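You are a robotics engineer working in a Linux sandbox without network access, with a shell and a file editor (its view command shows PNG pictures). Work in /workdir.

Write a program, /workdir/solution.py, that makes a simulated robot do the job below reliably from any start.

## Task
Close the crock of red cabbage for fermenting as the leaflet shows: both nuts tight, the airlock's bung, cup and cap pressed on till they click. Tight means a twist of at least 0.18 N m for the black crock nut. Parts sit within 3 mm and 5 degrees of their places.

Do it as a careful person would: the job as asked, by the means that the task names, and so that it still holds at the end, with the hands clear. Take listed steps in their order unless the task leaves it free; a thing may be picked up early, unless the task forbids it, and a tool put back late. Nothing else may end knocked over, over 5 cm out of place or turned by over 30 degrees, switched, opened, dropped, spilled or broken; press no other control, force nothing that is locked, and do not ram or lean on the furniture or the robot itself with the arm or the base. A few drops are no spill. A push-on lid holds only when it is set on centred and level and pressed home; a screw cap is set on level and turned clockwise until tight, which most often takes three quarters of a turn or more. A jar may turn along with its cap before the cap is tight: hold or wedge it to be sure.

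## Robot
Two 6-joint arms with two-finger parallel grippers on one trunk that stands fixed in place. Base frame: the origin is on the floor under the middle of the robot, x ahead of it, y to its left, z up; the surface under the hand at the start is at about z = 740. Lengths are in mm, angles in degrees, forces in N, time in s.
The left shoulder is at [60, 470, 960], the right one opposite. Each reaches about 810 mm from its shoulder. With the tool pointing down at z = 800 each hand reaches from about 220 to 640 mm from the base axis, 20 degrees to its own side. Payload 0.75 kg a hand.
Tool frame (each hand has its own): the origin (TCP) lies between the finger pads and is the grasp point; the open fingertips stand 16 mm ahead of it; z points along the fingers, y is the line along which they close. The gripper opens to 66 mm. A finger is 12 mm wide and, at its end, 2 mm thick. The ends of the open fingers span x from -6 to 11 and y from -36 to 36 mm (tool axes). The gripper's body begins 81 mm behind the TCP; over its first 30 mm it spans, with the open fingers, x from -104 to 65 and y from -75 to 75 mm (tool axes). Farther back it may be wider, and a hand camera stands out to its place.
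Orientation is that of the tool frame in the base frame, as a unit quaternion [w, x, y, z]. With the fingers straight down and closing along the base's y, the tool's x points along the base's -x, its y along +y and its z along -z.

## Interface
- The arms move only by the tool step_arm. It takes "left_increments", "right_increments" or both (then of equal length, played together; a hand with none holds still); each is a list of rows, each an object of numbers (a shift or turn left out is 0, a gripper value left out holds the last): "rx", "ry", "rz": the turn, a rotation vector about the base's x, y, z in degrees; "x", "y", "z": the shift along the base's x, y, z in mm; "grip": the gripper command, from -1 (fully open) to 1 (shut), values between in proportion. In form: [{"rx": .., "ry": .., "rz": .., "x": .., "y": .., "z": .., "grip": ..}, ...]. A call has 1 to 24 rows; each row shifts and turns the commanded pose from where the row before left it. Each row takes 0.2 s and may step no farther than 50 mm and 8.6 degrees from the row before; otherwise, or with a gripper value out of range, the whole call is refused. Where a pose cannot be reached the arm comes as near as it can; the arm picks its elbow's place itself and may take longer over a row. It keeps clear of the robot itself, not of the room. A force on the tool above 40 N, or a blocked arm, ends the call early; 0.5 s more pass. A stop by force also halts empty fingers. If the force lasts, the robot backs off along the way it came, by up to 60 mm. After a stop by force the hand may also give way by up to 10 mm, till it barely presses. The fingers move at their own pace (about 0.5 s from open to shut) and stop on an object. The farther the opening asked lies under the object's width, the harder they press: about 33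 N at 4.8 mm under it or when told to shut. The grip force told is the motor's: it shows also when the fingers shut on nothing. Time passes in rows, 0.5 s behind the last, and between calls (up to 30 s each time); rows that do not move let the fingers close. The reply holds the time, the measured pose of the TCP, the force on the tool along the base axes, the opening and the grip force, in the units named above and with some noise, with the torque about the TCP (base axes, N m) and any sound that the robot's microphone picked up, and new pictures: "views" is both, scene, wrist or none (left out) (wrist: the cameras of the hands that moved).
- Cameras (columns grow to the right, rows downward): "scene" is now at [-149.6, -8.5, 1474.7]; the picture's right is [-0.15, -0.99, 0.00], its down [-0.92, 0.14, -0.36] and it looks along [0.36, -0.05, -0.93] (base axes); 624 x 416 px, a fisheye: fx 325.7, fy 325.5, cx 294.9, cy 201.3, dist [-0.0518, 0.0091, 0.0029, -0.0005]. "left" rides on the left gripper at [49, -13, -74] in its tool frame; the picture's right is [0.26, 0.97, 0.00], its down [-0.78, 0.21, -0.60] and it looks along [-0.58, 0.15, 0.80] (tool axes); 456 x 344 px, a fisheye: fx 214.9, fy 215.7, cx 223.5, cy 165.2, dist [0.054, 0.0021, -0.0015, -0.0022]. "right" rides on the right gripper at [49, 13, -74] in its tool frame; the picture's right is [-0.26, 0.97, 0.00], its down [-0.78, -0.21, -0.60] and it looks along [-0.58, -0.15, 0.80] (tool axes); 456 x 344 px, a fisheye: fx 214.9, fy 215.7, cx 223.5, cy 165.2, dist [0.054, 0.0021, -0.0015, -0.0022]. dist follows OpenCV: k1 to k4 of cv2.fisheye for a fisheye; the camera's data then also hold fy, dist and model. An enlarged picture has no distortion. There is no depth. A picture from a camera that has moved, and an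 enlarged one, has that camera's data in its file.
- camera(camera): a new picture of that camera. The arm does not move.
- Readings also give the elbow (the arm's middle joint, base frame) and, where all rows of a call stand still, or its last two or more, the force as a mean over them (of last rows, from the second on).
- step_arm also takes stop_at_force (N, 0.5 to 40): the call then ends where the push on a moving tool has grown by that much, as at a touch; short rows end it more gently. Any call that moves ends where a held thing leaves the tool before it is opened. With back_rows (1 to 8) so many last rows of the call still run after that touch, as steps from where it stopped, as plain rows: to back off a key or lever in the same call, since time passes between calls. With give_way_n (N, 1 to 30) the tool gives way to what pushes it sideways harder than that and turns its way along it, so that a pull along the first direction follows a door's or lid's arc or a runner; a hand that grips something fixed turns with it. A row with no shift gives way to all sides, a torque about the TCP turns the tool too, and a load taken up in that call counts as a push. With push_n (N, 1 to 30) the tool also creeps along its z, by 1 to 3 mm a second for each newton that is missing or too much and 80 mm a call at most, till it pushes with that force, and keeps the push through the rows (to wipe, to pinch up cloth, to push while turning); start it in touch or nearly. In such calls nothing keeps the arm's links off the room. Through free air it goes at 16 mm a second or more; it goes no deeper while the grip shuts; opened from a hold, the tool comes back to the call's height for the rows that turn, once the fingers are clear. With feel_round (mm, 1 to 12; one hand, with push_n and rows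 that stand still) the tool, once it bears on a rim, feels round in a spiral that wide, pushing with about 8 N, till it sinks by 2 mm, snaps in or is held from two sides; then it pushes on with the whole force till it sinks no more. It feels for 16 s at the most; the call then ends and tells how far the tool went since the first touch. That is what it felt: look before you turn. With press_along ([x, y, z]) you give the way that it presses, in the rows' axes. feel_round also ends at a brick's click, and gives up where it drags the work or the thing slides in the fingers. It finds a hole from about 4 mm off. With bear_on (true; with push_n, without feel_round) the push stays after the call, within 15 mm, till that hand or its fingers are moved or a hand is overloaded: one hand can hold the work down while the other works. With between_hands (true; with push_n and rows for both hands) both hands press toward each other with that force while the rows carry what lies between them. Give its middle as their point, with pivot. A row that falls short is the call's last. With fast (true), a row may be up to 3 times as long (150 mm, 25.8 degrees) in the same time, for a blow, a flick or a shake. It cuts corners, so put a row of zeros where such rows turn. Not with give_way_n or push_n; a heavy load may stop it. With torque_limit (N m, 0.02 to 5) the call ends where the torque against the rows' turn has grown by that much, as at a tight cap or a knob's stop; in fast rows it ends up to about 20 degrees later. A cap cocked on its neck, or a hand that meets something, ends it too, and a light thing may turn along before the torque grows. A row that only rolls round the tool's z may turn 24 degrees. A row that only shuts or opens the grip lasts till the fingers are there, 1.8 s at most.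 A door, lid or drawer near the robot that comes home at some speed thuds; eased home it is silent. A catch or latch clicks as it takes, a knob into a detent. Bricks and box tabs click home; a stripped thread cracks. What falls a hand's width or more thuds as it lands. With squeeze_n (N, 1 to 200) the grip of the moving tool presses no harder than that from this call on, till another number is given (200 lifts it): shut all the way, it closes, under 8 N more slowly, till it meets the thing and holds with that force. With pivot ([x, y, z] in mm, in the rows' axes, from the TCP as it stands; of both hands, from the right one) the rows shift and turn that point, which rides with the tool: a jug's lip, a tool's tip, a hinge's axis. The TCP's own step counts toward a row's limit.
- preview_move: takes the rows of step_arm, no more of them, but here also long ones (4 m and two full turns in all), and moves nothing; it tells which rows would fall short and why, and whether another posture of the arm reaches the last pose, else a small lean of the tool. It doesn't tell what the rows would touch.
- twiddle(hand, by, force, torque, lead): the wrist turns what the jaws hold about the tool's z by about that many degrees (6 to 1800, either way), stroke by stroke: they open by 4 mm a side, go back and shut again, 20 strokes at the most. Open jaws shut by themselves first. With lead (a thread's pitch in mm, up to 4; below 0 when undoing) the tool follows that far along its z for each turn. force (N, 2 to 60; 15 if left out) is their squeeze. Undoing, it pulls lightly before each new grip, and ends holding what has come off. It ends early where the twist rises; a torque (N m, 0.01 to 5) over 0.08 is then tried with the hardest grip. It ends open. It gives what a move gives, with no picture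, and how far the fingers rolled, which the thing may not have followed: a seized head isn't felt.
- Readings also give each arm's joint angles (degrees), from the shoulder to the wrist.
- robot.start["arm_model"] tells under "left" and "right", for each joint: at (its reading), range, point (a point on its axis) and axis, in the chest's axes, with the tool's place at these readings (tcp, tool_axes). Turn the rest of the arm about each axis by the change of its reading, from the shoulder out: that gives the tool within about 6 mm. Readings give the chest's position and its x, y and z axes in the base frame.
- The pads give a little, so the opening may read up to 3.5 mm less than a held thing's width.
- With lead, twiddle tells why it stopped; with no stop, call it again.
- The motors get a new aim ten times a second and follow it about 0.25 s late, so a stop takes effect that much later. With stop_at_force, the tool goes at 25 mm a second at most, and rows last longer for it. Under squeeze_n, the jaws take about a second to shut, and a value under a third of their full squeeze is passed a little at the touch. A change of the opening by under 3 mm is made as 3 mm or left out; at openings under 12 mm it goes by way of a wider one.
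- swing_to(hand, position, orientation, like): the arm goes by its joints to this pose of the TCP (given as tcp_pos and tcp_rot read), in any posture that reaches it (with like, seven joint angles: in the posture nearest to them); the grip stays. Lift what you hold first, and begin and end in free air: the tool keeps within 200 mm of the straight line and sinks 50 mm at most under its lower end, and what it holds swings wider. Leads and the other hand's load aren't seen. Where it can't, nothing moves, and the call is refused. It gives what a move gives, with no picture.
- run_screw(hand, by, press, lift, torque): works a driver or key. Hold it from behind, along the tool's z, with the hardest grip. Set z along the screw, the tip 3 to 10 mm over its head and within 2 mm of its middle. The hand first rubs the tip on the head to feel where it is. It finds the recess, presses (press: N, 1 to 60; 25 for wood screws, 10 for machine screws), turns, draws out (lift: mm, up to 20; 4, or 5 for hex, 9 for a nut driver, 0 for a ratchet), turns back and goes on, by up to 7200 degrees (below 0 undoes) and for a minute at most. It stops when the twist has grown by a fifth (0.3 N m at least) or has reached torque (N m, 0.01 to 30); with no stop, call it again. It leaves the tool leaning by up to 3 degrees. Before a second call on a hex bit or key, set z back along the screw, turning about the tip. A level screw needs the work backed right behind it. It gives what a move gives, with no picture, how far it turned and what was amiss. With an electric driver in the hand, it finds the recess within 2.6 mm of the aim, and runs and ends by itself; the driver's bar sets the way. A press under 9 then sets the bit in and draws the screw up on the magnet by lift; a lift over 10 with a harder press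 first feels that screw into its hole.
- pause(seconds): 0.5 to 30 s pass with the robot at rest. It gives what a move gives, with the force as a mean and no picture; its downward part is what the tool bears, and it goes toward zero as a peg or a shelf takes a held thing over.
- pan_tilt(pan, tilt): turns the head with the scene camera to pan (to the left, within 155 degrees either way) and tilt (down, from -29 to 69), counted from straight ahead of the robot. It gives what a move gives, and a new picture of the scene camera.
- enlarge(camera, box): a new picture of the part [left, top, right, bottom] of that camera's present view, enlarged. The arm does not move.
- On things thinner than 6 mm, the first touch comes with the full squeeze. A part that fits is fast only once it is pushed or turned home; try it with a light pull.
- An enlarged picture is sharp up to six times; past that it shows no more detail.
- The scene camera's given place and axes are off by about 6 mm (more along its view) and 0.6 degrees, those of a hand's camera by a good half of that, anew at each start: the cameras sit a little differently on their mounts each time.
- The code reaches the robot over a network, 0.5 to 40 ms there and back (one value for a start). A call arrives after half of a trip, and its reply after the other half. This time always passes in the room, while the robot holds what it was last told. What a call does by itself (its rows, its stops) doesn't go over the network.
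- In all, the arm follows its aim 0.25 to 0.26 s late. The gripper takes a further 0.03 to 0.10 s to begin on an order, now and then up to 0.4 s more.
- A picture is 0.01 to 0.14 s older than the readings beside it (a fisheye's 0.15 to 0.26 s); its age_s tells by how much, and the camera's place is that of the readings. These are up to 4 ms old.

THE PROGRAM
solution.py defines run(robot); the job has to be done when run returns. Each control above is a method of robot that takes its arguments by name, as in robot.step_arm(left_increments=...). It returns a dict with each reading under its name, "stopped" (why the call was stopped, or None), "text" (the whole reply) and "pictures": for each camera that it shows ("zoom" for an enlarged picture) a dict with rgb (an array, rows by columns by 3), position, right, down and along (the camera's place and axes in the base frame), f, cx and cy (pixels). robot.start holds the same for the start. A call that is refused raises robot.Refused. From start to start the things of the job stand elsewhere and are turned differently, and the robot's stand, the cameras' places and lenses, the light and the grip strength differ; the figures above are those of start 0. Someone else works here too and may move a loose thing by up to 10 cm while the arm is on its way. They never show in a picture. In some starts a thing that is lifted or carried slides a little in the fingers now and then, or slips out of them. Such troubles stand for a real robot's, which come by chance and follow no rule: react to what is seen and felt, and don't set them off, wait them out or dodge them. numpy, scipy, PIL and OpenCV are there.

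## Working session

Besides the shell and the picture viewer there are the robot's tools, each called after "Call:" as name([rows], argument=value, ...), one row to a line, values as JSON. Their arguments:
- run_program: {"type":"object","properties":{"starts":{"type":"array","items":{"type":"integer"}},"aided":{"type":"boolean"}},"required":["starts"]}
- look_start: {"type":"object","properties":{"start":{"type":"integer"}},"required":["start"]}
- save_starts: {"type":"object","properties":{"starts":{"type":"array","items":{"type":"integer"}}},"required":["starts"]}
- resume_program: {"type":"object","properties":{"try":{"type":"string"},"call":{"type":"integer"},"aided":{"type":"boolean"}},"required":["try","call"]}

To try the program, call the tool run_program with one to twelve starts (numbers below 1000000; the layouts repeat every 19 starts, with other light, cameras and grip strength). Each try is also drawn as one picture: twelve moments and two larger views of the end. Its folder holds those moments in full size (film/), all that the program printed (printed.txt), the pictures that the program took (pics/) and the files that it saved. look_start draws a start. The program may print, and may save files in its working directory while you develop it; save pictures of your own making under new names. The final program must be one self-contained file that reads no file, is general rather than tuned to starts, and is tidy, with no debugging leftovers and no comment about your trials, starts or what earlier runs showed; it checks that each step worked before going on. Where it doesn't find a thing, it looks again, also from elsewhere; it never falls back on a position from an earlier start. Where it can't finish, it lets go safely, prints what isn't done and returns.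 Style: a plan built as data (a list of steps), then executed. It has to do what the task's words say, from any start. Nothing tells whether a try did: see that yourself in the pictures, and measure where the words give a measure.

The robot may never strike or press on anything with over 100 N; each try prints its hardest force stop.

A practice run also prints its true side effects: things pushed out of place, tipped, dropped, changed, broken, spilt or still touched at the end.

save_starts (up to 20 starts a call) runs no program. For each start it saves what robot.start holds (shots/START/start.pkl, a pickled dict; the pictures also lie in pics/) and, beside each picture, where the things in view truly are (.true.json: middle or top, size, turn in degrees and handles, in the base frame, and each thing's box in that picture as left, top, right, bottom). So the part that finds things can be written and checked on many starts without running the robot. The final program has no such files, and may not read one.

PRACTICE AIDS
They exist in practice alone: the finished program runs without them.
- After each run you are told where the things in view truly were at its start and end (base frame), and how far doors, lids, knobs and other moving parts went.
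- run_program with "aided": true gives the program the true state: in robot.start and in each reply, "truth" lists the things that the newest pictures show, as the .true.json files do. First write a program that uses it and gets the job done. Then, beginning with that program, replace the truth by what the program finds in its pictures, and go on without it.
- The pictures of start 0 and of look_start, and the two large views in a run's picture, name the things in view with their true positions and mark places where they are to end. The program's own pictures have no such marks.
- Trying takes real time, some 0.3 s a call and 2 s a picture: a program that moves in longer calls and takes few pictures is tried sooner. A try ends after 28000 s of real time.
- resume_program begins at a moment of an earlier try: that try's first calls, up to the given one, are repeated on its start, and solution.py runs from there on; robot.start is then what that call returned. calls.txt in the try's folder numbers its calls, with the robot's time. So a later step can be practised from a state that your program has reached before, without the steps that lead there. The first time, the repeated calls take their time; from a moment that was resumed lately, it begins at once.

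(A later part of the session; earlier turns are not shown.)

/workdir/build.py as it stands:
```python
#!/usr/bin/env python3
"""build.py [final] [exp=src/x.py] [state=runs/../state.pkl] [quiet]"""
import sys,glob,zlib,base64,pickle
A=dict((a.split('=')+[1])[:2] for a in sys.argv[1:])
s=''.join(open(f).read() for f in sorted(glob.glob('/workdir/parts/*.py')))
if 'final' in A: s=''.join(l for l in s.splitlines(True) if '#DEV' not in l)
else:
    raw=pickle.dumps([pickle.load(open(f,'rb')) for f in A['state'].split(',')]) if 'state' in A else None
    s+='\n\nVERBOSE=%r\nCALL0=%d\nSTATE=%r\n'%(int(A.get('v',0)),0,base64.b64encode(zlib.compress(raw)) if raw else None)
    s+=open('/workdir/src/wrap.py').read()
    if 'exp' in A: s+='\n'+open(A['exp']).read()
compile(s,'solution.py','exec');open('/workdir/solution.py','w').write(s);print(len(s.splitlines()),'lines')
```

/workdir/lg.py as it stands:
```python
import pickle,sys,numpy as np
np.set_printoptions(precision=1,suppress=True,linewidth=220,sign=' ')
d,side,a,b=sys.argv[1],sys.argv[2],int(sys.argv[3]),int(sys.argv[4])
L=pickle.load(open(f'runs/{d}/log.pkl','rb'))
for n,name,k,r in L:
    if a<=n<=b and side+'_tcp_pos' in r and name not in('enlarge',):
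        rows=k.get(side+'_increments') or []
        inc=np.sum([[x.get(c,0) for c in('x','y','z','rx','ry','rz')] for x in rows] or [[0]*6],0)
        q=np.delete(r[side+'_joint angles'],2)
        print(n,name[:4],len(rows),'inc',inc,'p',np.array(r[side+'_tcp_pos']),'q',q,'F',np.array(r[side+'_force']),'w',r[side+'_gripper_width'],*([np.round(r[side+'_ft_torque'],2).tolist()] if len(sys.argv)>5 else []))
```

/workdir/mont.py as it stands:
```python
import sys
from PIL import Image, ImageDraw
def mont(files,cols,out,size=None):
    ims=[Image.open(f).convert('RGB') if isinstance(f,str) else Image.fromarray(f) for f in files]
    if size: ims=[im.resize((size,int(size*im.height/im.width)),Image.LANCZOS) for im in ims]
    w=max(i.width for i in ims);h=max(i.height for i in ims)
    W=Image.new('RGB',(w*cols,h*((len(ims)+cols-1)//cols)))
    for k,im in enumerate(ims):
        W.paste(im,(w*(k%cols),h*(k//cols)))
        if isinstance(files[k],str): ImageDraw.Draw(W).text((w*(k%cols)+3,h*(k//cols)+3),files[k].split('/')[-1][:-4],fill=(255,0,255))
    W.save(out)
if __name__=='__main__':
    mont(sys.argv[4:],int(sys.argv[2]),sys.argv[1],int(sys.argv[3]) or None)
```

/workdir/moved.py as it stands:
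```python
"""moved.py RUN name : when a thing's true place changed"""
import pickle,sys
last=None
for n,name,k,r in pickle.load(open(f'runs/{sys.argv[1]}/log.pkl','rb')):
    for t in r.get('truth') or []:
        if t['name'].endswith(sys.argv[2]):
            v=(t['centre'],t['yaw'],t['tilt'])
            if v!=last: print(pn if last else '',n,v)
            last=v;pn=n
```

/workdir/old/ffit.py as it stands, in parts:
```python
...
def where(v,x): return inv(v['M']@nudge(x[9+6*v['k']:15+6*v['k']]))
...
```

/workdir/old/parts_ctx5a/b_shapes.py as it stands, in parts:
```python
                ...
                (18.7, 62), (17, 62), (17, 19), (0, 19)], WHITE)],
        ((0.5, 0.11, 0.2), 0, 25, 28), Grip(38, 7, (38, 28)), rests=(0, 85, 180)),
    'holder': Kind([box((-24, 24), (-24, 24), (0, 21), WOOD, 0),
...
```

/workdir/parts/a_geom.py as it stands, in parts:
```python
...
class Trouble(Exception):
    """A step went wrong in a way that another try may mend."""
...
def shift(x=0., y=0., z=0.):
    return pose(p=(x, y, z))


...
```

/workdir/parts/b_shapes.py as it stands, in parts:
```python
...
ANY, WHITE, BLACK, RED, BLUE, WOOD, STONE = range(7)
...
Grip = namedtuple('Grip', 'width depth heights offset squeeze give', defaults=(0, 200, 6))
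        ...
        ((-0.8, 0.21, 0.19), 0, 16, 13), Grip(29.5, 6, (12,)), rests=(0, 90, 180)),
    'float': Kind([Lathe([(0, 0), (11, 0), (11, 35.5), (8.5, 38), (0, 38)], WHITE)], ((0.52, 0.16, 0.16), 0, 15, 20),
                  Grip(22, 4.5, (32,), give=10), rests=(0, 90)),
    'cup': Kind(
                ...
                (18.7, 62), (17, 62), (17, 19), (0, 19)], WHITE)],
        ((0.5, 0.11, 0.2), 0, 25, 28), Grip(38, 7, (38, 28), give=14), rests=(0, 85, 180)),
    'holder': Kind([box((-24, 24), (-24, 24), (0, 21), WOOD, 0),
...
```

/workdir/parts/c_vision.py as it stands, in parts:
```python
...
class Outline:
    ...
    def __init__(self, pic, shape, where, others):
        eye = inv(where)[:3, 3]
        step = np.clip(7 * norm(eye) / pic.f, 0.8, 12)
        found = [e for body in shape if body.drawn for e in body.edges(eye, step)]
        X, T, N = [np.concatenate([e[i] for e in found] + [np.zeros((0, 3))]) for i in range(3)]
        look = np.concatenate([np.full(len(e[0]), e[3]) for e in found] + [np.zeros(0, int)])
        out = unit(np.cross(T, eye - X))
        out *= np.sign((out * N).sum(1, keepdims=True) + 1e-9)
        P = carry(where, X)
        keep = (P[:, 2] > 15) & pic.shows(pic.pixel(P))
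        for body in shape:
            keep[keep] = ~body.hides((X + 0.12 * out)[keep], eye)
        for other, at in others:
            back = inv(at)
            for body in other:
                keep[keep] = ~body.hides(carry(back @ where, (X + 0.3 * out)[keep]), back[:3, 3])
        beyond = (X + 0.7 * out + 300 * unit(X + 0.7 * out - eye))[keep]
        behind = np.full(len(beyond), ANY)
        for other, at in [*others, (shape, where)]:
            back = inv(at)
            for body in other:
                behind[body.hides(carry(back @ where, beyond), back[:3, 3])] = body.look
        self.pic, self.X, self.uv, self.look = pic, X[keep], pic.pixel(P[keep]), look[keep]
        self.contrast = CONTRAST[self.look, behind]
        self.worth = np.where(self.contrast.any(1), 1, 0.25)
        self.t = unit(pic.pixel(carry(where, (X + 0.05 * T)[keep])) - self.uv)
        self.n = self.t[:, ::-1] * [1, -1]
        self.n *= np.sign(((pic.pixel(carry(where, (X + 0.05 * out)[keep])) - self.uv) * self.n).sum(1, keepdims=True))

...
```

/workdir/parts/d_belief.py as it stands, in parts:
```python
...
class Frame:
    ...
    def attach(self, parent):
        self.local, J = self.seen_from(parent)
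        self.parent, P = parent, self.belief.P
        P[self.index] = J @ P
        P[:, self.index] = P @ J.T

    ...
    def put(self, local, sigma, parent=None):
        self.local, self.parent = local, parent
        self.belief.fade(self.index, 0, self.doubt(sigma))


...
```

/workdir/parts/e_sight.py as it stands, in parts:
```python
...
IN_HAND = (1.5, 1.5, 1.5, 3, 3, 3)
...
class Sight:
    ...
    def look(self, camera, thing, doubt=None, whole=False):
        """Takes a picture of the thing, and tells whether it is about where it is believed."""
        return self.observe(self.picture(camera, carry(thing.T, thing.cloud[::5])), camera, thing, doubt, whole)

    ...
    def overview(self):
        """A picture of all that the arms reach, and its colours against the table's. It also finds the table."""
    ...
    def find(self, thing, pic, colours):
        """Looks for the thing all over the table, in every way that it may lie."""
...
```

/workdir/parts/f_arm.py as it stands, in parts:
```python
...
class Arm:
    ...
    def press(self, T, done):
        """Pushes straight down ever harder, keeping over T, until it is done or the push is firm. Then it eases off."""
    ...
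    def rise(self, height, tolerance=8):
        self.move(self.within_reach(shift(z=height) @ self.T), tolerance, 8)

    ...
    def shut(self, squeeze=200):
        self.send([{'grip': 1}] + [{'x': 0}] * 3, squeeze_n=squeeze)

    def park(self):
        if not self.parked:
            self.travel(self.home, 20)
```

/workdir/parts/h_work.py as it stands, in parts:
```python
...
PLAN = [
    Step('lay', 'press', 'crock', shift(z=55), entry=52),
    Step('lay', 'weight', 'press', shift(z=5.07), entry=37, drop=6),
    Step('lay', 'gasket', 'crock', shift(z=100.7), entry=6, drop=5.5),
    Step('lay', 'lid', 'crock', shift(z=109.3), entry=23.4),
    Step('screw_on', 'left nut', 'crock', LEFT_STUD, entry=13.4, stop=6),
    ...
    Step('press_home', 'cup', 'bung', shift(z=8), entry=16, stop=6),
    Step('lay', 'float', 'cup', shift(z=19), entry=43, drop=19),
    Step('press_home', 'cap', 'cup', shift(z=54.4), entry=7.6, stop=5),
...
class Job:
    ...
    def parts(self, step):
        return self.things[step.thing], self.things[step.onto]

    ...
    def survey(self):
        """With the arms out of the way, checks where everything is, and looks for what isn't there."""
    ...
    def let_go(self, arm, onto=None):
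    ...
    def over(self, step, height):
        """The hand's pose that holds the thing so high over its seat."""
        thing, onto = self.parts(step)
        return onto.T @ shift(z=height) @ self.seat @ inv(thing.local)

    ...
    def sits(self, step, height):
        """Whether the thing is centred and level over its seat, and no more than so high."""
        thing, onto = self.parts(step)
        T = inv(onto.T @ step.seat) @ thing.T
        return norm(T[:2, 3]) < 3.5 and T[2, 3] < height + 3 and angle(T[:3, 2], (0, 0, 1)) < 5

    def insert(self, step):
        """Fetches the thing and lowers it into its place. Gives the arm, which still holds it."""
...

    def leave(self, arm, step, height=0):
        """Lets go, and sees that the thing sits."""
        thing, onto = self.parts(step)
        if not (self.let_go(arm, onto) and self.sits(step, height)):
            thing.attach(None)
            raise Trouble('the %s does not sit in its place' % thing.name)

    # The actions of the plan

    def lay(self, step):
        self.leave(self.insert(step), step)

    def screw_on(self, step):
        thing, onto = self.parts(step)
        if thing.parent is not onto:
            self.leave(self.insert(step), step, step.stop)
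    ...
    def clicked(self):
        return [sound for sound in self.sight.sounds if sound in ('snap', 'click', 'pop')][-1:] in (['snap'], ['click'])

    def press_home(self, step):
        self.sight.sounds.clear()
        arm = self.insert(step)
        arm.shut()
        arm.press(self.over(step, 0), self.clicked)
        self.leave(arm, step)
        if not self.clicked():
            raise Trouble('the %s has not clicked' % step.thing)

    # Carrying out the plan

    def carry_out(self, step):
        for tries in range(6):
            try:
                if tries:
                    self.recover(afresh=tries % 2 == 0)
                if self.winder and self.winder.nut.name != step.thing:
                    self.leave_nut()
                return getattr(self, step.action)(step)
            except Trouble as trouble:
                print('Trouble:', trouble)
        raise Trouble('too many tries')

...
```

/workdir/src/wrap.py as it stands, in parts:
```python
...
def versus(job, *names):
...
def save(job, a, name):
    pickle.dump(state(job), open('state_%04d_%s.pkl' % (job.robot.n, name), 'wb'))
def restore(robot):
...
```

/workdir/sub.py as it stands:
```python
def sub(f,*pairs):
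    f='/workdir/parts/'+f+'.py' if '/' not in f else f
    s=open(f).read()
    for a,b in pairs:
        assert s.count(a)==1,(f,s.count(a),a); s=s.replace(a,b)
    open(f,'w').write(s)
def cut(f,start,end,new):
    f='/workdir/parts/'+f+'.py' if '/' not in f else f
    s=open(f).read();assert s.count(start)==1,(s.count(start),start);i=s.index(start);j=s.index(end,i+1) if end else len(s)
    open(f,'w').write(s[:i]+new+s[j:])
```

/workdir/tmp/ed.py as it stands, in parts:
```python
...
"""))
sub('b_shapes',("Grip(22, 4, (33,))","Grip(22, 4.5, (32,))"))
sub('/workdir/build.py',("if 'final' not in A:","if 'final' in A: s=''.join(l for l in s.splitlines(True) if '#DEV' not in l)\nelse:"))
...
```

```bash
cd /workdir/runs/031_start3 && cut -c1-180 printed.txt | sed -n 176,180p; python3 ../../mont.py ../../tmp/m.jpg 3 420 v1204_right.jpg v1220_right.jpg v1271_right.jpg v1310_left.jpg v1323_left.jpg v1355_left.jpg v1363_left.jpg v1365_left.jpg v1373_scene.jpg; cd /workdir; python3 lg.py 031_start3 left 1328 1354 | cut -c1-170; python3 moved.py 031_start3 float | tail -22
```

```text
offset [-1.12  0.83 19.31 -2.27 -2.26  0.08] [np.True_, np.True_, np.True_, np.True_]
   v1360 scene cup:0.57(1.0,0.1)
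   vs truth: float [5, 3, 2] t3/2 @[470.0, 68.0, 928.0] [908.0, 947.0]; cup [5, 2, 0] t0/0 @[472.0, 67.0, 904.0] [873.0, 935.0]
>> 1360 leave left float
   v1363 left flo:0.33
1329 step 1 inc [ 0.4 -0.3  0.2 -0.1 -0.1  0. ] p [ 470.5   71.5  978.2] q [43.8 29.6 65.6  1.1 63.1 -9.6] F [-1.5  0.5 -3.2] w 20.7
1330 step 1 inc [ 0.4 -0.1  0.2 -0.  -0.1  0.1] p [ 470.5   71.5  978.5] q [43.8 29.6 65.6  1.1 63.1 -9.6] F [ 5.2 -5.8 -0.3] w 20.7
1331 step 1 inc [ 0.4 -0.1  0.2 -0.  -0.1  0.1] p [ 470.5   71.4  978.7] q [43.8 29.6 65.6  1.1 63.1 -9.6] F [ 2.9 -3.3 -1.6] w 20.7
1332 step 1 inc [ 0.5 -0.   0.2 -0.  -0.1  0.1] p [ 471.1   71.5  978.6] q [43.8 29.6 65.6  1.  63.1 -9.2] F [ 6.6 -5.9  0.4] w 20.7
1333 step 1 inc [ 0.1 -0.1  0.1  0.  -0.1 -0.1] p [ 472.6   71.2  979.3] q [43.8 29.5 65.7  0.7 62.6 -9.2] F [ 9.8 -8.3  2.2] w 20.7
1334 step 1 inc [-0.8  0.1 -0.3  0.1  0.2 -0. ] p [ 471.4   71.9  978.7] q [43.8 29.5 65.8  0.6 63.  -9.2] F [-1.3  1.6 -2.9] w 20.7
1335 step 1 inc [-0.1 -0.3  0.1 -0.1  0.  -0. ] p [ 471.4   71.9  979. ] q [43.9 29.5 65.7  0.6 63.  -9.2] F [-0.3  0.1 -2.9] w 20.7
1336 step 1 inc [ 0.  -0.4 -2.4 -0.1  0.  -0. ] p [ 470.8   71.4  979.2] q [43.9 29.5 65.7  0.6 63.  -9.1] F [-0.1  1.3 -2.9] w 20.7
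1337 step 1 inc [ 0.3 -0.  -2.4 -0.1 -0.  -0. ] p [ 471.7   69.7  980.1] q [43.9 29.5 65.7  0.9 62.4 -9.1] F [ 7.6 -6.3  1.7] w 20.7
1338 step 1 inc [-0.2  1.  -2.9  0.2  0.2 -0.1] p [ 471.4   70.   977.2] q [43.9 29.4 66.3  0.9 61.9 -9.1] F [ 7.5 -6.4  1.4] w 20.7
1339 step 1 inc [-0.1  0.8 -2.8  0.2  0.1 -0.1] p [ 471.4   70.2  975.7] q [43.9 29.4 66.6  0.9 61.6 -9.1] F [ 7.1 -7.4  2.2] w 20.7
1340 step 1 inc [-0.1  0.7 -2.8  0.2  0.1 -0.1] p [ 470.3   70.5  975.1] q [43.9 29.4 66.7  1.  61.8 -9.7] F [-2.9  1.6 -1.2] w 20.7
1341 step 1 inc [ 0.6  0.5 -2.5 -0.   0.   0.2] p [ 471.1   71.3  975.1] q [43.8 29.4 66.7  1.1 61.8 -9.8] F [ 1.5 -2.4  0.6] w 20.7
1342 step 1 inc [ 0.   0.1 -2.5 -0.   0.   0.2] p [ 472.    71.7  973.3] q [43.7 29.4 67.1  1.2 61.3 -9.8] F [ 5.  -4.7  2.7] w 20.7
1343 step 1 inc [-0.5 -0.1 -2.6  0.1  0.1  0. ] p [ 472.    71.6  971.1] q [43.7 29.4 67.6  1.2 60.6 -9.7] F [ 4.1 -4.2  3.2] w 20.7
1344 step 1 inc [-0.6 -0.1 -2.7  0.1  0.1 -0. ] p [ 470.8   72.7  965.4] q [43.7 29.4 68.7  1.2 59.8 -9.7] F [ 6.4 -5.6  2.6] w 20.7
1345 step 1 inc [-0.  -0.7 -2.3 -0.1 -0.1 -0. ] p [ 470.7   72.5  964.2] q [43.7 29.4 68.9  1.2 59.5 -9.7] F [ 4.  -3.8  2.8] w 20.7
1346 step 1 inc [-0.  -0.6 -2.4 -0.  -0.1 -0.1] p [ 471.3   72.5  962.5] q [43.7 29.4 69.4  0.9 58.7 -9.6] F [ 5.8 -4.   2.6] w 20.7
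1347 step 1 inc [-0.4 -0.6 -2.5 -0.   0.  -0.1] p [ 470.4   72.3  960. ] q [43.9 29.3 69.8  0.8 58.4 -9.5] F [ 4.3 -2.5  2.5] w 20.7
1348 step 1 inc [ 0.1 -0.5 -2.3 -0.1 -0.  -0.1] p [ 470.4   71.8  960.1] q [43.9 29.3 69.8  0.8 58.3 -9.4] F [ 0.8 -0.9  1.8] w 20.7
1349 step 1 inc [ 0.1 -0.2 -2.4 -0.1  0.  -0.1] p [ 470.4   71.9  958.7] q [43.9 29.3 70.1  0.8 57.9 -9.4] F [ 4.  -3.6  2.8] w 20.7
1350 step 1 inc [-0.  -0.2 -2.5 -0.1  0.  -0.1] p [ 470.6   71.1  958.6] q [43.9 29.3 70.2  0.9 57.6 -9.5] F [ 1.5 -1.9  2.4] w 20.7
1351 step 1 inc [-0.1  0.3 -2.6  0.   0.1 -0.1] p [ 469.9   70.4  957.5] q [ 43.9  29.3  70.4   1.3  57.3 -10. ] F [ 1.  -2.   3.4] w 20.7
1352 step 1 inc [ 0.2  0.8 -2.7  0.1  0.1  0.1] p [ 469.8   70.2  956. ] q [ 43.9  29.4  70.8   1.4  56.8 -10.1] F [ 1.  -1.5  2.7] w 20.7
1353 step 1 inc [ 0.2  0.9 -2.7  0.1  0.1  0.1] p [ 470.    71.2  953.3] q [ 43.8  29.4  71.3   1.3  56.4 -10. ] F [ 2.  -0.5  3.8] w 20.7
1354 step 1 inc [ 0.1  0.3 -2.6  0.1 -0.  -0. ] p [ 469.8   71.9  950.7] q [ 43.8  29.4  71.7   1.3  56.  -10. ] F [ 1.7 -2.7  4. ] w 20.7
1331 1332 ([471.0, 68.0, 956.0], 116.0, 1)
1332 1333 ([472.0, 67.0, 957.0], 116.0, 1)
1333 1334 ([471.0, 68.0, 956.0], 115.0, 1)
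1335 1336 ([471.0, 67.0, 957.0], 115.0, 1)
1336 1337 ([472.0, 65.0, 958.0], 116.0, 2)
1337 1338 ([471.0, 66.0, 955.0], 116.0, 2)
1338 1339 ([471.0, 66.0, 953.0], 116.0, 2)
1339 1340 ([470.0, 67.0, 952.0], 115.0, 1)
1340 1341 ([471.0, 67.0, 952.0], 115.0, 1)
1341 1342 ([472.0, 67.0, 951.0], 115.0, 2)
1342 1343 ([472.0, 67.0, 949.0], 115.0, 2)
1343 1344 ([471.0, 69.0, 943.0], 115.0, 1)
1344 1345 ([471.0, 69.0, 941.0], 116.0, 2)
1345 1346 ([472.0, 69.0, 940.0], 116.0, 2)
1346 1347 ([471.0, 68.0, 937.0], 116.0, 2)
1348 1349 ([471.0, 68.0, 936.0], 116.0, 2)
1349 1350 ([471.0, 67.0, 936.0], 115.0, 2)
1350 1351 ([470.0, 66.0, 935.0], 115.0, 2)
1351 1352 ([471.0, 66.0, 933.0], 115.0, 2)
1352 1353 ([471.0, 67.0, 931.0], 115.0, 2)
1353 1354 ([470.0, 68.0, 928.0], 115.0, 2)
1360 1361 ([470.0, 68.0, 920.0], 115.0, 0)
```

View /workdir/tmp/m.jpg

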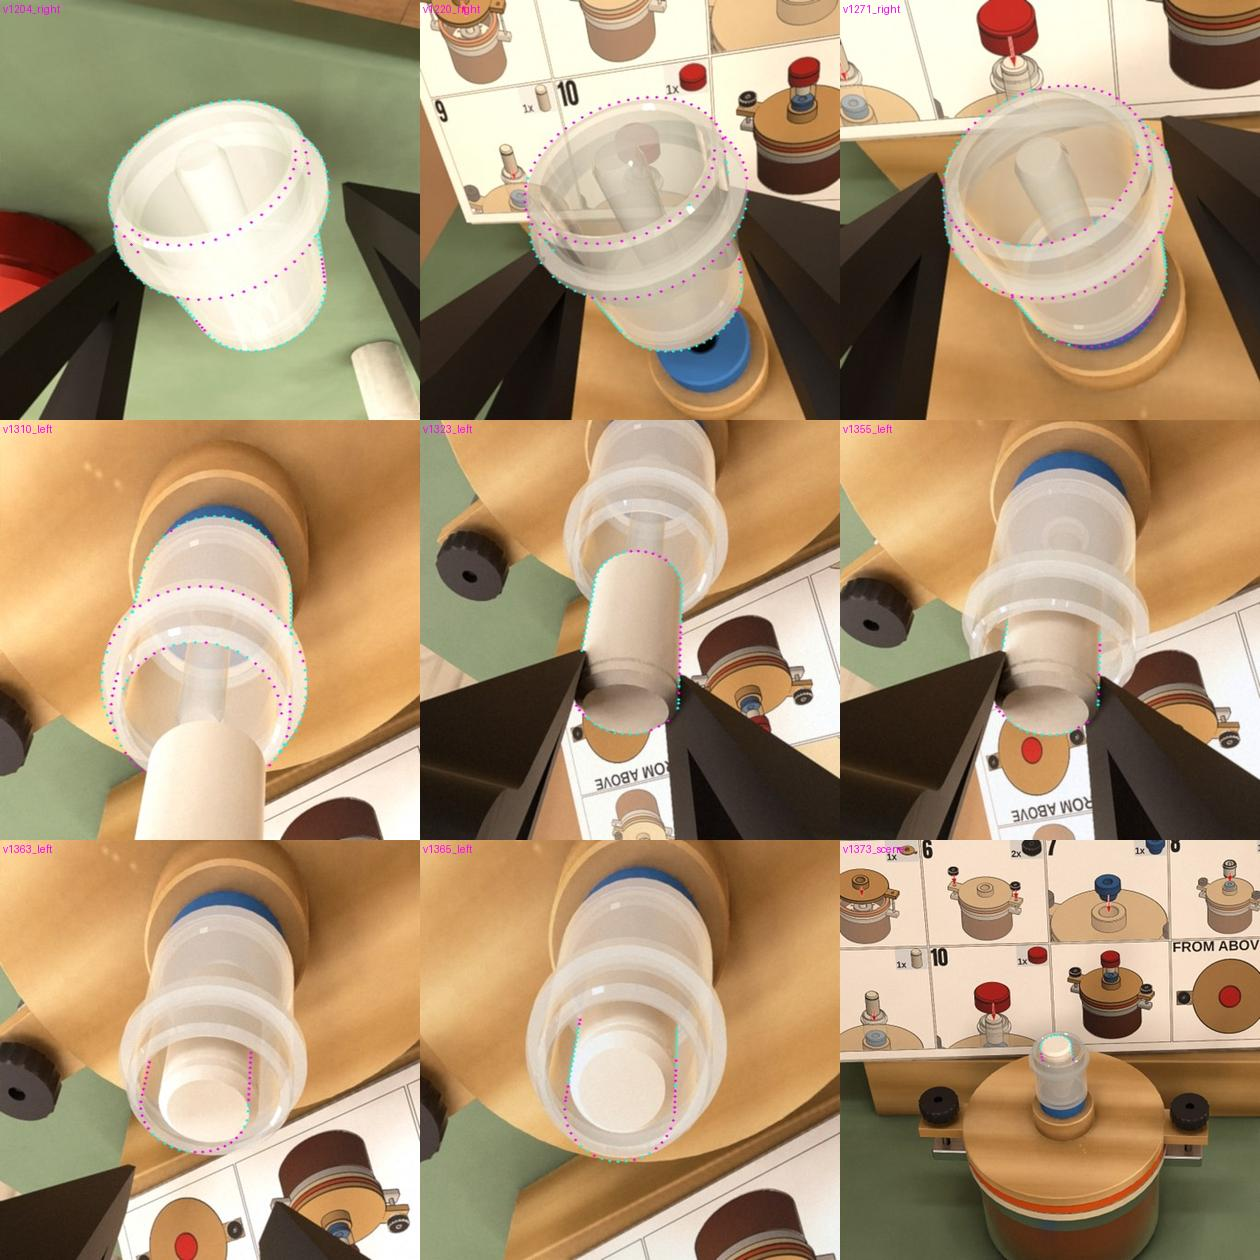

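```bash
cd /workdir && cat > tmp/e.py <<'E'
from sub import *
sub('b_shapes',("(8.5, 38), (0, 38)], WHITE)]","(8.5, 38), (0, 38)], WHITE, (3,))]"),("Grip(22, 4.5, (32,), give=10)","Grip(22, 4, (34,))"),("Grip(38, 7, (38, 28), give=14)","Grip(38, 7, (38, 28))"))
sub('c_vision',("np.where(self.contrast.any(1), 1, 0.25)","np.where(self.contrast.any(1), 1, np.where(self.look == ANY, 0.25, 0.1))"))
sub('h_work',("shift(z=19), entry=43, drop=19","shift(z=28), entry=34, drop=6"))
cut('h_work','    def leave(','    # The actions','''    def leave(self, arm, step, height=0):
        """Lets go, and sees that the thing sits. What can't be made out there is looked for all over the table."""
        thing, onto = self.parts(step)
        if not self.let_go(arm, onto):
            self.park()
            left_at = thing.local
            if not (self.sight.look('scene', thing, IN_HAND) or self.sight.find(thing, *self.sight.overview())):
                thing.put(shift(z=-step.drop) @ left_at, IN_HAND, onto)
                thing.known = True
        if not self.sits(step, height):
            thing.attach(None)
            raise Trouble('the %s does not sit in its place' % thing.name)

''')
cut('h_work','    def press_home(','    # Carrying out','''    def press_home(self, step):
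        thing, onto = self.parts(step)
        if not self.clicked():
            arm = self.insert(step)
            arm.shut()
            arm.press(self.over(step, 0), self.clicked)
            self.let_go(arm, onto)
        if not self.clicked():
            thing.attach(None)
            raise Trouble('the %s has not clicked' % step.thing)
        thing.put(step.seat, (0.3, 0.3, 0.3, 0.4, 0.4, 0.1), onto)

''')
sub('h_work',("""    def carry_out(self, step):
""","""    def carry_out(self, step):
        self.sight.sounds.clear()
"""))
E
./py tmp/e.py; cat > src/x4.py <<'E'
def experiment(robot):
    job=restore(robot)
    for step in PLAN[8:10]:
        thing,onto=job.parts(step); thing.put(step.seat, (0.3, 0.3, 0.3, 0.4, 0.4, 0.1), onto)
    for step in PLAN[10:]: job.carry_out(step)
    job.survey();versus(job);save(job,0,'end')
E
python3 build.py exp=src/x4.py state=runs/031_start3/state_1273_carry_out.pkl v=1
```

```text
1784 lines
```

Call:
resume_program(try="031_start3", call=1273, aided=true)

```text
start 3: the program ran to its end; ended at 1732 s after 178 calls; force stops 0; side effects: kraut float is still touched; picture: runs/032_start3/film.png
truly, at the start (base frame, mm): red cabbage crock middle [475.0, 70.0, 806.0], turned -90.0 degrees; cabbage press middle [298.0, 314.0, 761.0], turned -91.0 degrees; crock weight middle [321.0, 197.0, 752.0], turned -70.0 degrees; crock gasket middle [502.0, 302.0, 744.0], turned 51.0 degrees; crock lid middle [513.0, -156.0, 754.0], turned 2.0 degrees; airlock float middle [362.0, -68.0, 759.0], turned 119.0 degrees; black crock nut middle [286.0, 86.0, 749.0], turned -68.0 degrees; black crock nut middle [357.0, 27.0, 749.0], turned -15.0 degrees; airlock bung middle [345.0, 99.0, 752.0], turned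 -121.0 degrees; airlock cup middle [282.0, -151.0, 760.0], turned 141.0 degrees; airlock cap middle [316.0, -211.0, 750.0], turned -20.0 degrees; airlock holder middle [297.0, -58.0, 750.0], turned -82.0 degrees; fermenting crock leaflet middle [677.0, 80.0, 943.0], turned -90.0 degrees
truly, at the end (base frame, mm): red cabbage crock middle [471.0, 66.0, 806.0], turned -92.0 degrees; crock gasket middle [471.0, 66.0, 844.0], turned -8.0 degrees; crock lid middle [472.0, 67.0, 863.0], turned 88.0 degrees; airlock float middle [470.0, 66.0, 990.0], turned 107.0 degrees; black crock nut middle [468.0, -29.0, 868.0], turned 136.0 degrees; black crock nut middle [474.0, 161.0, 868.0], turned -70.0 degrees; airlock bung middle [472.0, 67.0, 877.0], turned -52.0 degrees; airlock cup middle [450.0, 7.0, 892.0], turned -23.0 degrees; airlock cap middle [316.0, -211.0, 750.0], turned -20.0 degrees; fermenting crock leaflet middle [685.0, 88.0, 943.0], turned -87.0 degrees; airlock holder middle [297.0, -58.0, 750.0], turned -82.0 degrees; light switch rocker middle [784.0, -150.0, 1193.0], turned to 7.0 degrees (shut -7.0, open 7.0)
truly, parts that move: light switch rocker turns from -7 (shut) to 7 (open) degrees: 7 at the start, 7 to 7 on the way, 7 at the end
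e it was
>> 1386 recover 
>> 1387 set_down left
   v1401 left flo:0.73(1.6,0.6)
laid float [368.13 -71.88 742.54  -1.64  -1.34  -0.13] [np.True_, np.True_]
   v1403 left flo:0.77(0.9,0.6)
>> 1404 survey 
   v1408 scene cro:0.51(0.4,0.0) cap:0.85(1.5,0.0) flo:0.68(0.9,0.1) hol:0.78(0.7,0.0)
   vs truth: crock [6, 3, 1] t0/0; gasket [7, 2, 3] t1/0; lid [4, 2, 1] t0/0; float [5, 1, 3] t2/0; nut [5, 2, 1] t0/0; nut [6, 3, -1] t1/0; bung [4, 2, 0] t0/0; cup [26, 62, 12] t0/165; cap [5, 0, 1] t0/0
>> 1408 pick left float
   v1413 left flo:0.79(1.2,0.5)
   v1416 left flo:0.74(0.4,0.3)
gripped float 20.7 31.9
   v1424 left flo:0.63(0.8,0.5)
   v1428 left flo:0.61(2.3,0.8)
   vs truth: float [4, 2, 3] t2/1 @[362.0, -72.0, 794.0] [775.0, 813.0]
>> 1430 check left float
   v1431 left flo:0.65(0.1,0.2)
   v1432 left cro:0.34
   v1433 left cup:0.06
   v1434 scene flo:0.19
   v1435 scene cro:0.40
offset [-1.53 -0.05 76.48 -0.1  -0.02 -0.36] [np.False_, np.False_, np.False_, np.False_]
   v1436 scene cup:0.02
   vs truth: float [5, 4, 2] t0/3 @[470.0, 65.0, 994.0] [975.0, 1014.0]; cup [26, 62, 12] t0/165 @[450.0, 7.0, 892.0] [854.0, 929.0]
Trouble: the cup is not where it was
>> 1436 recover 
>> 1438 survey 
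   v1442 scene cro:0.51(0.4,0.0) cap:0.85(1.5,0.0) hol:0.78(0.8,0.0)
   vs truth: crock [6, 3, 1] t0/0; gasket [7, 2, 3] t1/0; lid [4, 2, 1] t0/0; float [3, 1, 0] t9/12; nut [5, 2, 1] t0/0; nut [6, 3, -1] t1/0; bung [4, 2, 0] t0/0; cup [26, 62, 12] t0/165; cap [5, 0, 1] t0/0
>> 1445 check left float
   v1446 left flo:0.66(0.2,0.0)
   v1447 left cro:0.34
   v1448 left cup:0.06
   v1449 scene flo:0.20
   v1450 scene cro:0.40
offset [-1.01  0.82 72.73  0.03  0.06  0.21] [np.False_, np.False_, np.False_, np.False_]
   v1451 scene cup:0.03
   vs truth: float [5, 3, 2] t0/3 @[470.0, 66.0, 990.0] [971.0, 1010.0]; cup [26, 62, 12] t0/165 @[450.0, 7.0, 892.0] [854.0, 929.0]
Trouble: the cup is not where it was
Traceback (most recent call last):
  File "solution.py", line 1775, in run
    try: (experiment if 'experiment' in globals() else _run)(spy)
         ~~~~~~~~~~~~~~~~~~~~~~~~~~~~~~~~~~~~~~~~~~~~~~~~~~~^^^^^
  File "solution.py", line 1783, in experiment
    for step in PLAN[10:]: job.carry_out(step)
                           ~~~~~~~~~~~~~^^^^^^
  File "solution.py", line 1736, in new
    try: return old(self, *a, **k)
                ~~~^^^^^^^^^^^^^^^
  File "solution.py", line 1622, in carry_out
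    raise Trouble('too many tries')
<run_path>.Trouble: too many tries
```

```bash
cd /workdir && cut -c1-180 runs/032_start3/printed.txt | sed -n 1,60p; python3 moved.py 032_start3 cup;  python3 lg.py 032_start3 left 1296 1325 | cut -c1-170; cat runs/032_start3/calls.txt | tail -185 | head -12
```

```text
>> 1273 carry_out float
>> 1273 survey 
   v1277 scene cro:0.51(0.5,0.3) cap:0.85(1.5,0.0) flo:0.71(0.8,0.1) hol:0.78(0.7,0.0)
   vs truth: crock [6, 2, 1] t0/0; gasket [7, 2, 3] t1/0; lid [4, 1, 1] t0/0; float [6, 0, 0] t0/0; nut [5, 2, 1] t0/0; nut [6, 3, -1] t1/0; bung [4, 1, 0] t0/0; cup [26, 61, 12] t
>> 1277 pick left float
   v1282 left flo:0.83(2.4,0.3)
   v1285 left flo:0.79(1.5,0.4)
gripped float 20.7 31.8
   v1292 left flo:0.61(3.2,1.0)
   v1300 left flo:0.58(4.0,1.4)
   vs truth: float [5, 1, 2] t1/1 @[360.0, -68.0, 795.0] [776.0, 814.0]
>> 1303 check left float
   v1304 left flo:0.57(0.4,0.3)
   v1305 left cro:0.36
   v1306 left cup:0.05
   v1307 scene flo:0.14
   v1308 scene cro:0.41
offset [-0.08  2.27 77.71 -0.18 -0.49 -0.19] [np.False_, np.False_, np.False_, np.False_]
   v1309 scene cup:0.07
   vs truth: float [6, 3, 2] t1/2 @[470.0, 68.0, 995.0] [976.0, 1015.0]; cup [26, 62, 12] t0/165 @[450.0, 7.0, 892.0] [854.0, 929.0]
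Trouble: the cup is not where it was
>> 1309 recover 
>> 1311 survey 
   v1315 scene cro:0.51(0.5,0.0) cap:0.85(1.5,0.0) hol:0.78(0.8,0.0)
   vs truth: crock [6, 3, 1] t0/0; gasket [7, 2, 3] t1/0; lid [4, 1, 1] t0/0; float [3, 1, 0] t8/10; nut [5, 2, 1] t0/0; nut [6, 3, -1] t1/0; bung [4, 2, 0] t0/0; cup [26, 62, 12] 
>> 1318 check left float
   v1319 left flo:0.55(0.5,0.3)
   v1320 left cro:0.38
   v1321 left cup:0.06
   v1322 scene flo:0.13
   v1323 scene cro:0.41
offset [-2.16  2.56 73.8   0.07  0.05 -0.01] [np.False_, np.False_, np.False_, np.False_]
   v1324 scene cup:0.03
   vs truth: float [5, 3, 1] t0/2 @[469.0, 68.0, 992.0] [972.0, 1012.0]; cup [26, 62, 12] t0/165 @[450.0, 7.0, 892.0] [854.0, 929.0]
Trouble: the cup is not where it was
>> 1324 recover 
>> 1325 set_down left
   v1338 left flo:0.74(1.6,1.1)
laid float [366.64 -69.02 743.97  -1.26  -1.13  -0.33] [np.True_, np.True_]
   v1340 left flo:0.83(0.5,0.6)
>> 1341 survey 
   v1345 scene cro:0.51(0.4,0.0) cap:0.85(1.5,0.0) flo:0.63(1.2,0.1) hol:0.78(0.7,0.0)
   vs truth: crock [6, 3, 1] t0/0; gasket [7, 2, 3] t1/0; lid [4, 1, 1] t0/0; float [5, 1, 4] t2/0; nut [5, 2, 1] t0/0; nut [6, 3, -1] t1/0; bung [4, 2, 0] t0/0; cup [26, 62, 12] t
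>> 1345 pick left float
   v1350 left flo:0.81(1.2,0.3)
   v1353 left flo:0.76(1.1,0.4)
gripped float 20.7 31.5
   v1359 left flo:0.64(1.6,0.7)
   v1363 left flo:0.61(1.8,0.6)
   vs truth: float [5, 2, 2] t2/1 @[359.0, -68.0, 795.0] [775.0, 814.0]
>> 1365 check left float
   v1366 left flo:0.46(0.6,0.5)
   v1367 left cro:0.34
   v1368 left cup:0.06
   v1369 scene flo:0.16
   v1370 scene cro:0.41
offset [-1.44  0.64 75.78 -0.54 -0.34  0.19] [np.False_, np.False_, np.False_, np.False_]
   v1371 scene cup:0.02
   vs truth: float [6, 2, 1] t1/2 @[469.0, 67.0, 994.0] [974.0, 1013.0]; cup [26, 62, 12] t0/165 @[450.0, 7.0, 892.0] [854.0, 929.0]
Trouble: the cup is not where it was
 1274 ([450.0, 7.0, 892.0], -23.0, 165)
1296 step 1 inc [-0.9 -0.3 -0.1  0.1 -0.  -0.1] p [362.1 -62.1 780.2] q [ 62.9  52.7  62.5 -10.8  46.1  18.2] F [-3.8  6.1  1.2] w 35.9
1297 step 1 inc [-0.7 -0.5  0.  -0.  -0.  -0.1] p [361.  -62.9 780.1] q [ 63.   52.7  62.5 -10.8  46.2  18.2] F [-3.7  7.7  1.2] w 35.9
1298 step 4 inc [ 0  0  0  0  0  0] p [361.  -63.  780.1] q [ 63.1  52.7  62.5 -10.8  46.1  18.2] F [-0.9  2.7  2.5] w 20.7
1299 step 8 inc [ 3.  -2.9 62.8 -1.3 -0.7 -0. ] p [360.2 -62.  815.9] q [63.1 49.8 60.5 -9.8 52.  16.5] F [-0.9  0.6 -5.6] w 20.7
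1301 swin 0 inc [ 0  0  0  0  0  0] p [360.5 -62.1 816.5] q [63.1 49.8 60.5 -9.8 52.  16.5] F [ 0.8 -1.5 -5. ] w 20.7
1302 step 22 inc [ 104.8  146.3  194.2    1.     1.     9.9] p [  472.3    73.1  1019.6] q [45.6 32.1 53.  -5.1 76.4  4.5] F [ 10.1 -10.5   1.8] w 20.7
1303 step 3 inc [ -0.1  -2.8 -23.6   1.9   1.8   0.1] p [  470.7    73.6  1016.7] q [45.7 32.1 53.5 -5.1 76.5  4.6] F [ 1.9 -2.1  2.9] w 20.7
1310 step 9 inc [-0.3  0.8 53.  -0.4 -0.3  0.3] p [  468.8    74.2  1067.3] q [45.9 34.5 39.4 -5.1 88.1  4.2] F [-11.6  11.2  -7.5] w 20.7
1311 step 0 inc [ 0  0  0  0  0  0] p [  468.9    74.1  1067.4] q [45.9 34.5 39.4 -5.1 88.1  4.2] F [-11.7  11.7  -7.9] w 20.7
1312 swin 0 inc [ 0  0  0  0  0  0] p [  468.7    74.2  1068.5] q [45.9 34.6 39.1 -5.1 88.3  4.1] F [-12.   10.7  -7.2] w 20.7
1313 step 24 inc [-207.9  417.7    3.1    2.2    8.6   40.3] p [  263.3   491.5  1076.6] q [ -3.8 -36.  119.2  -2.3  86.9  -4.8] F [ 6.1 -0.7  3.3] w 20.7
1314 step 3 inc [-0.  0.  0.  0. -0.  0.] p [  263.1   491.6  1076.4] q [ -3.9 -36.  119.2  -2.3  86.9  -4.8] F [ 6.1 -1.   3. ] w 20.7
1316 swin 0 inc [ 0  0  0  0  0  0] p [  262.8   491.7  1076.1] q [ -3.9 -36.  119.3  -2.3  86.9  -4.8] F [ 5.9 -1.1  3.6] w 20.7
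1317 step 24 inc [ 211.4 -420.6  -57.1   -2.3   -8.   -40.7] p [  469.4    74.3  1012.6] q [45.7 32.3 53.6 -5.  76.9  4.8] F [-8.9  9.9 -4. ] w 20.7
1318 step 3 inc [ 0.  0.  0.  0.  0.  0.] p [  469.5    74.   1012.8] q [45.7 32.4 53.5 -5.  76.9  4.8] F [-8.7  9.3 -2. ] w 20.7
1325 step 9 inc [-1.9  2.1 49.3  0.1  0.2  0.5] p [  469.5    74.5  1063.8] q [45.8 35.  39.2 -5.  88.4  4.2] F [-12.4  12.   -7.4] w 20.7
1267 1491.3 s step_arm
1268 1492.4 s step_arm
1269 1493.5 s step_arm
1270 1495.3 s step_arm
1271 1495.3 s enlarge
1272 1497.8 s step_arm
1273 1497.9 s enlarge
1274 1498.7 s swing_to
1275 1504.1 s step_arm
1276 1509.0 s step_arm
1277 1509.0 s enlarge
1278 1511.7 s step_arm
```

View /workdir/runs/032_start3/film.png

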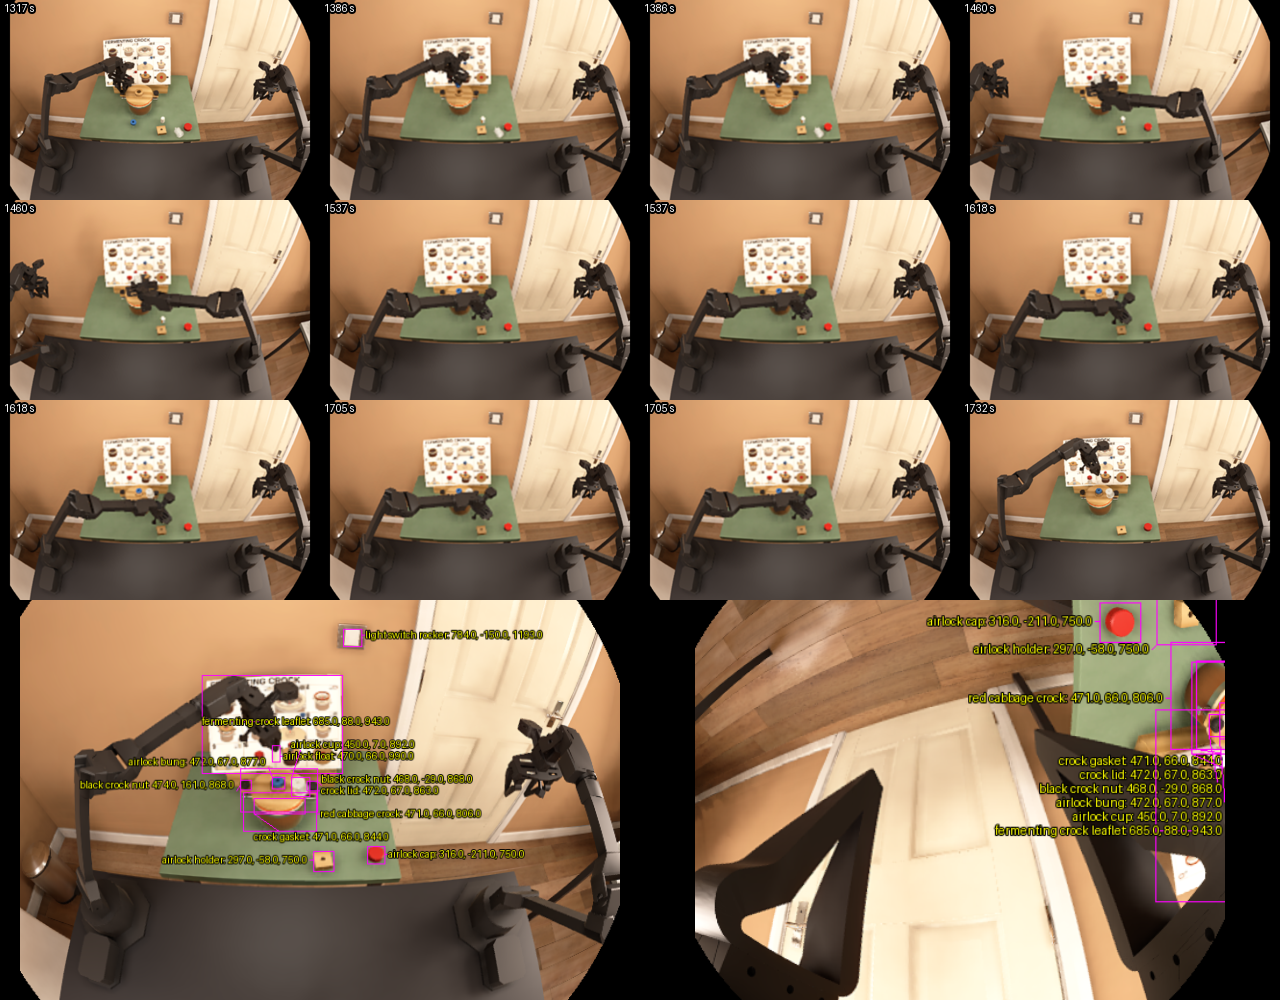

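```bash
cd /workdir/runs/031_start3 && python3 ../../mont.py ../../tmp/m.jpg 2 640 v1133_scene.jpg v1130_left.jpg v1305_scene.jpg v1302_left.jpg; cd /workdir; cat > src/x4.py <<'E'
def experiment(robot):
    job=restore(robot)
    job.arms['left'].rise(50)
    for step in PLAN[8:]: job.carry_out(step)
    job.survey();versus(job);save(job,0,'end')
E
python3 build.py exp=src/x4.py state=runs/029_start3/state_1086_carry_out.pkl v=1
```

```text
1783 lines
```

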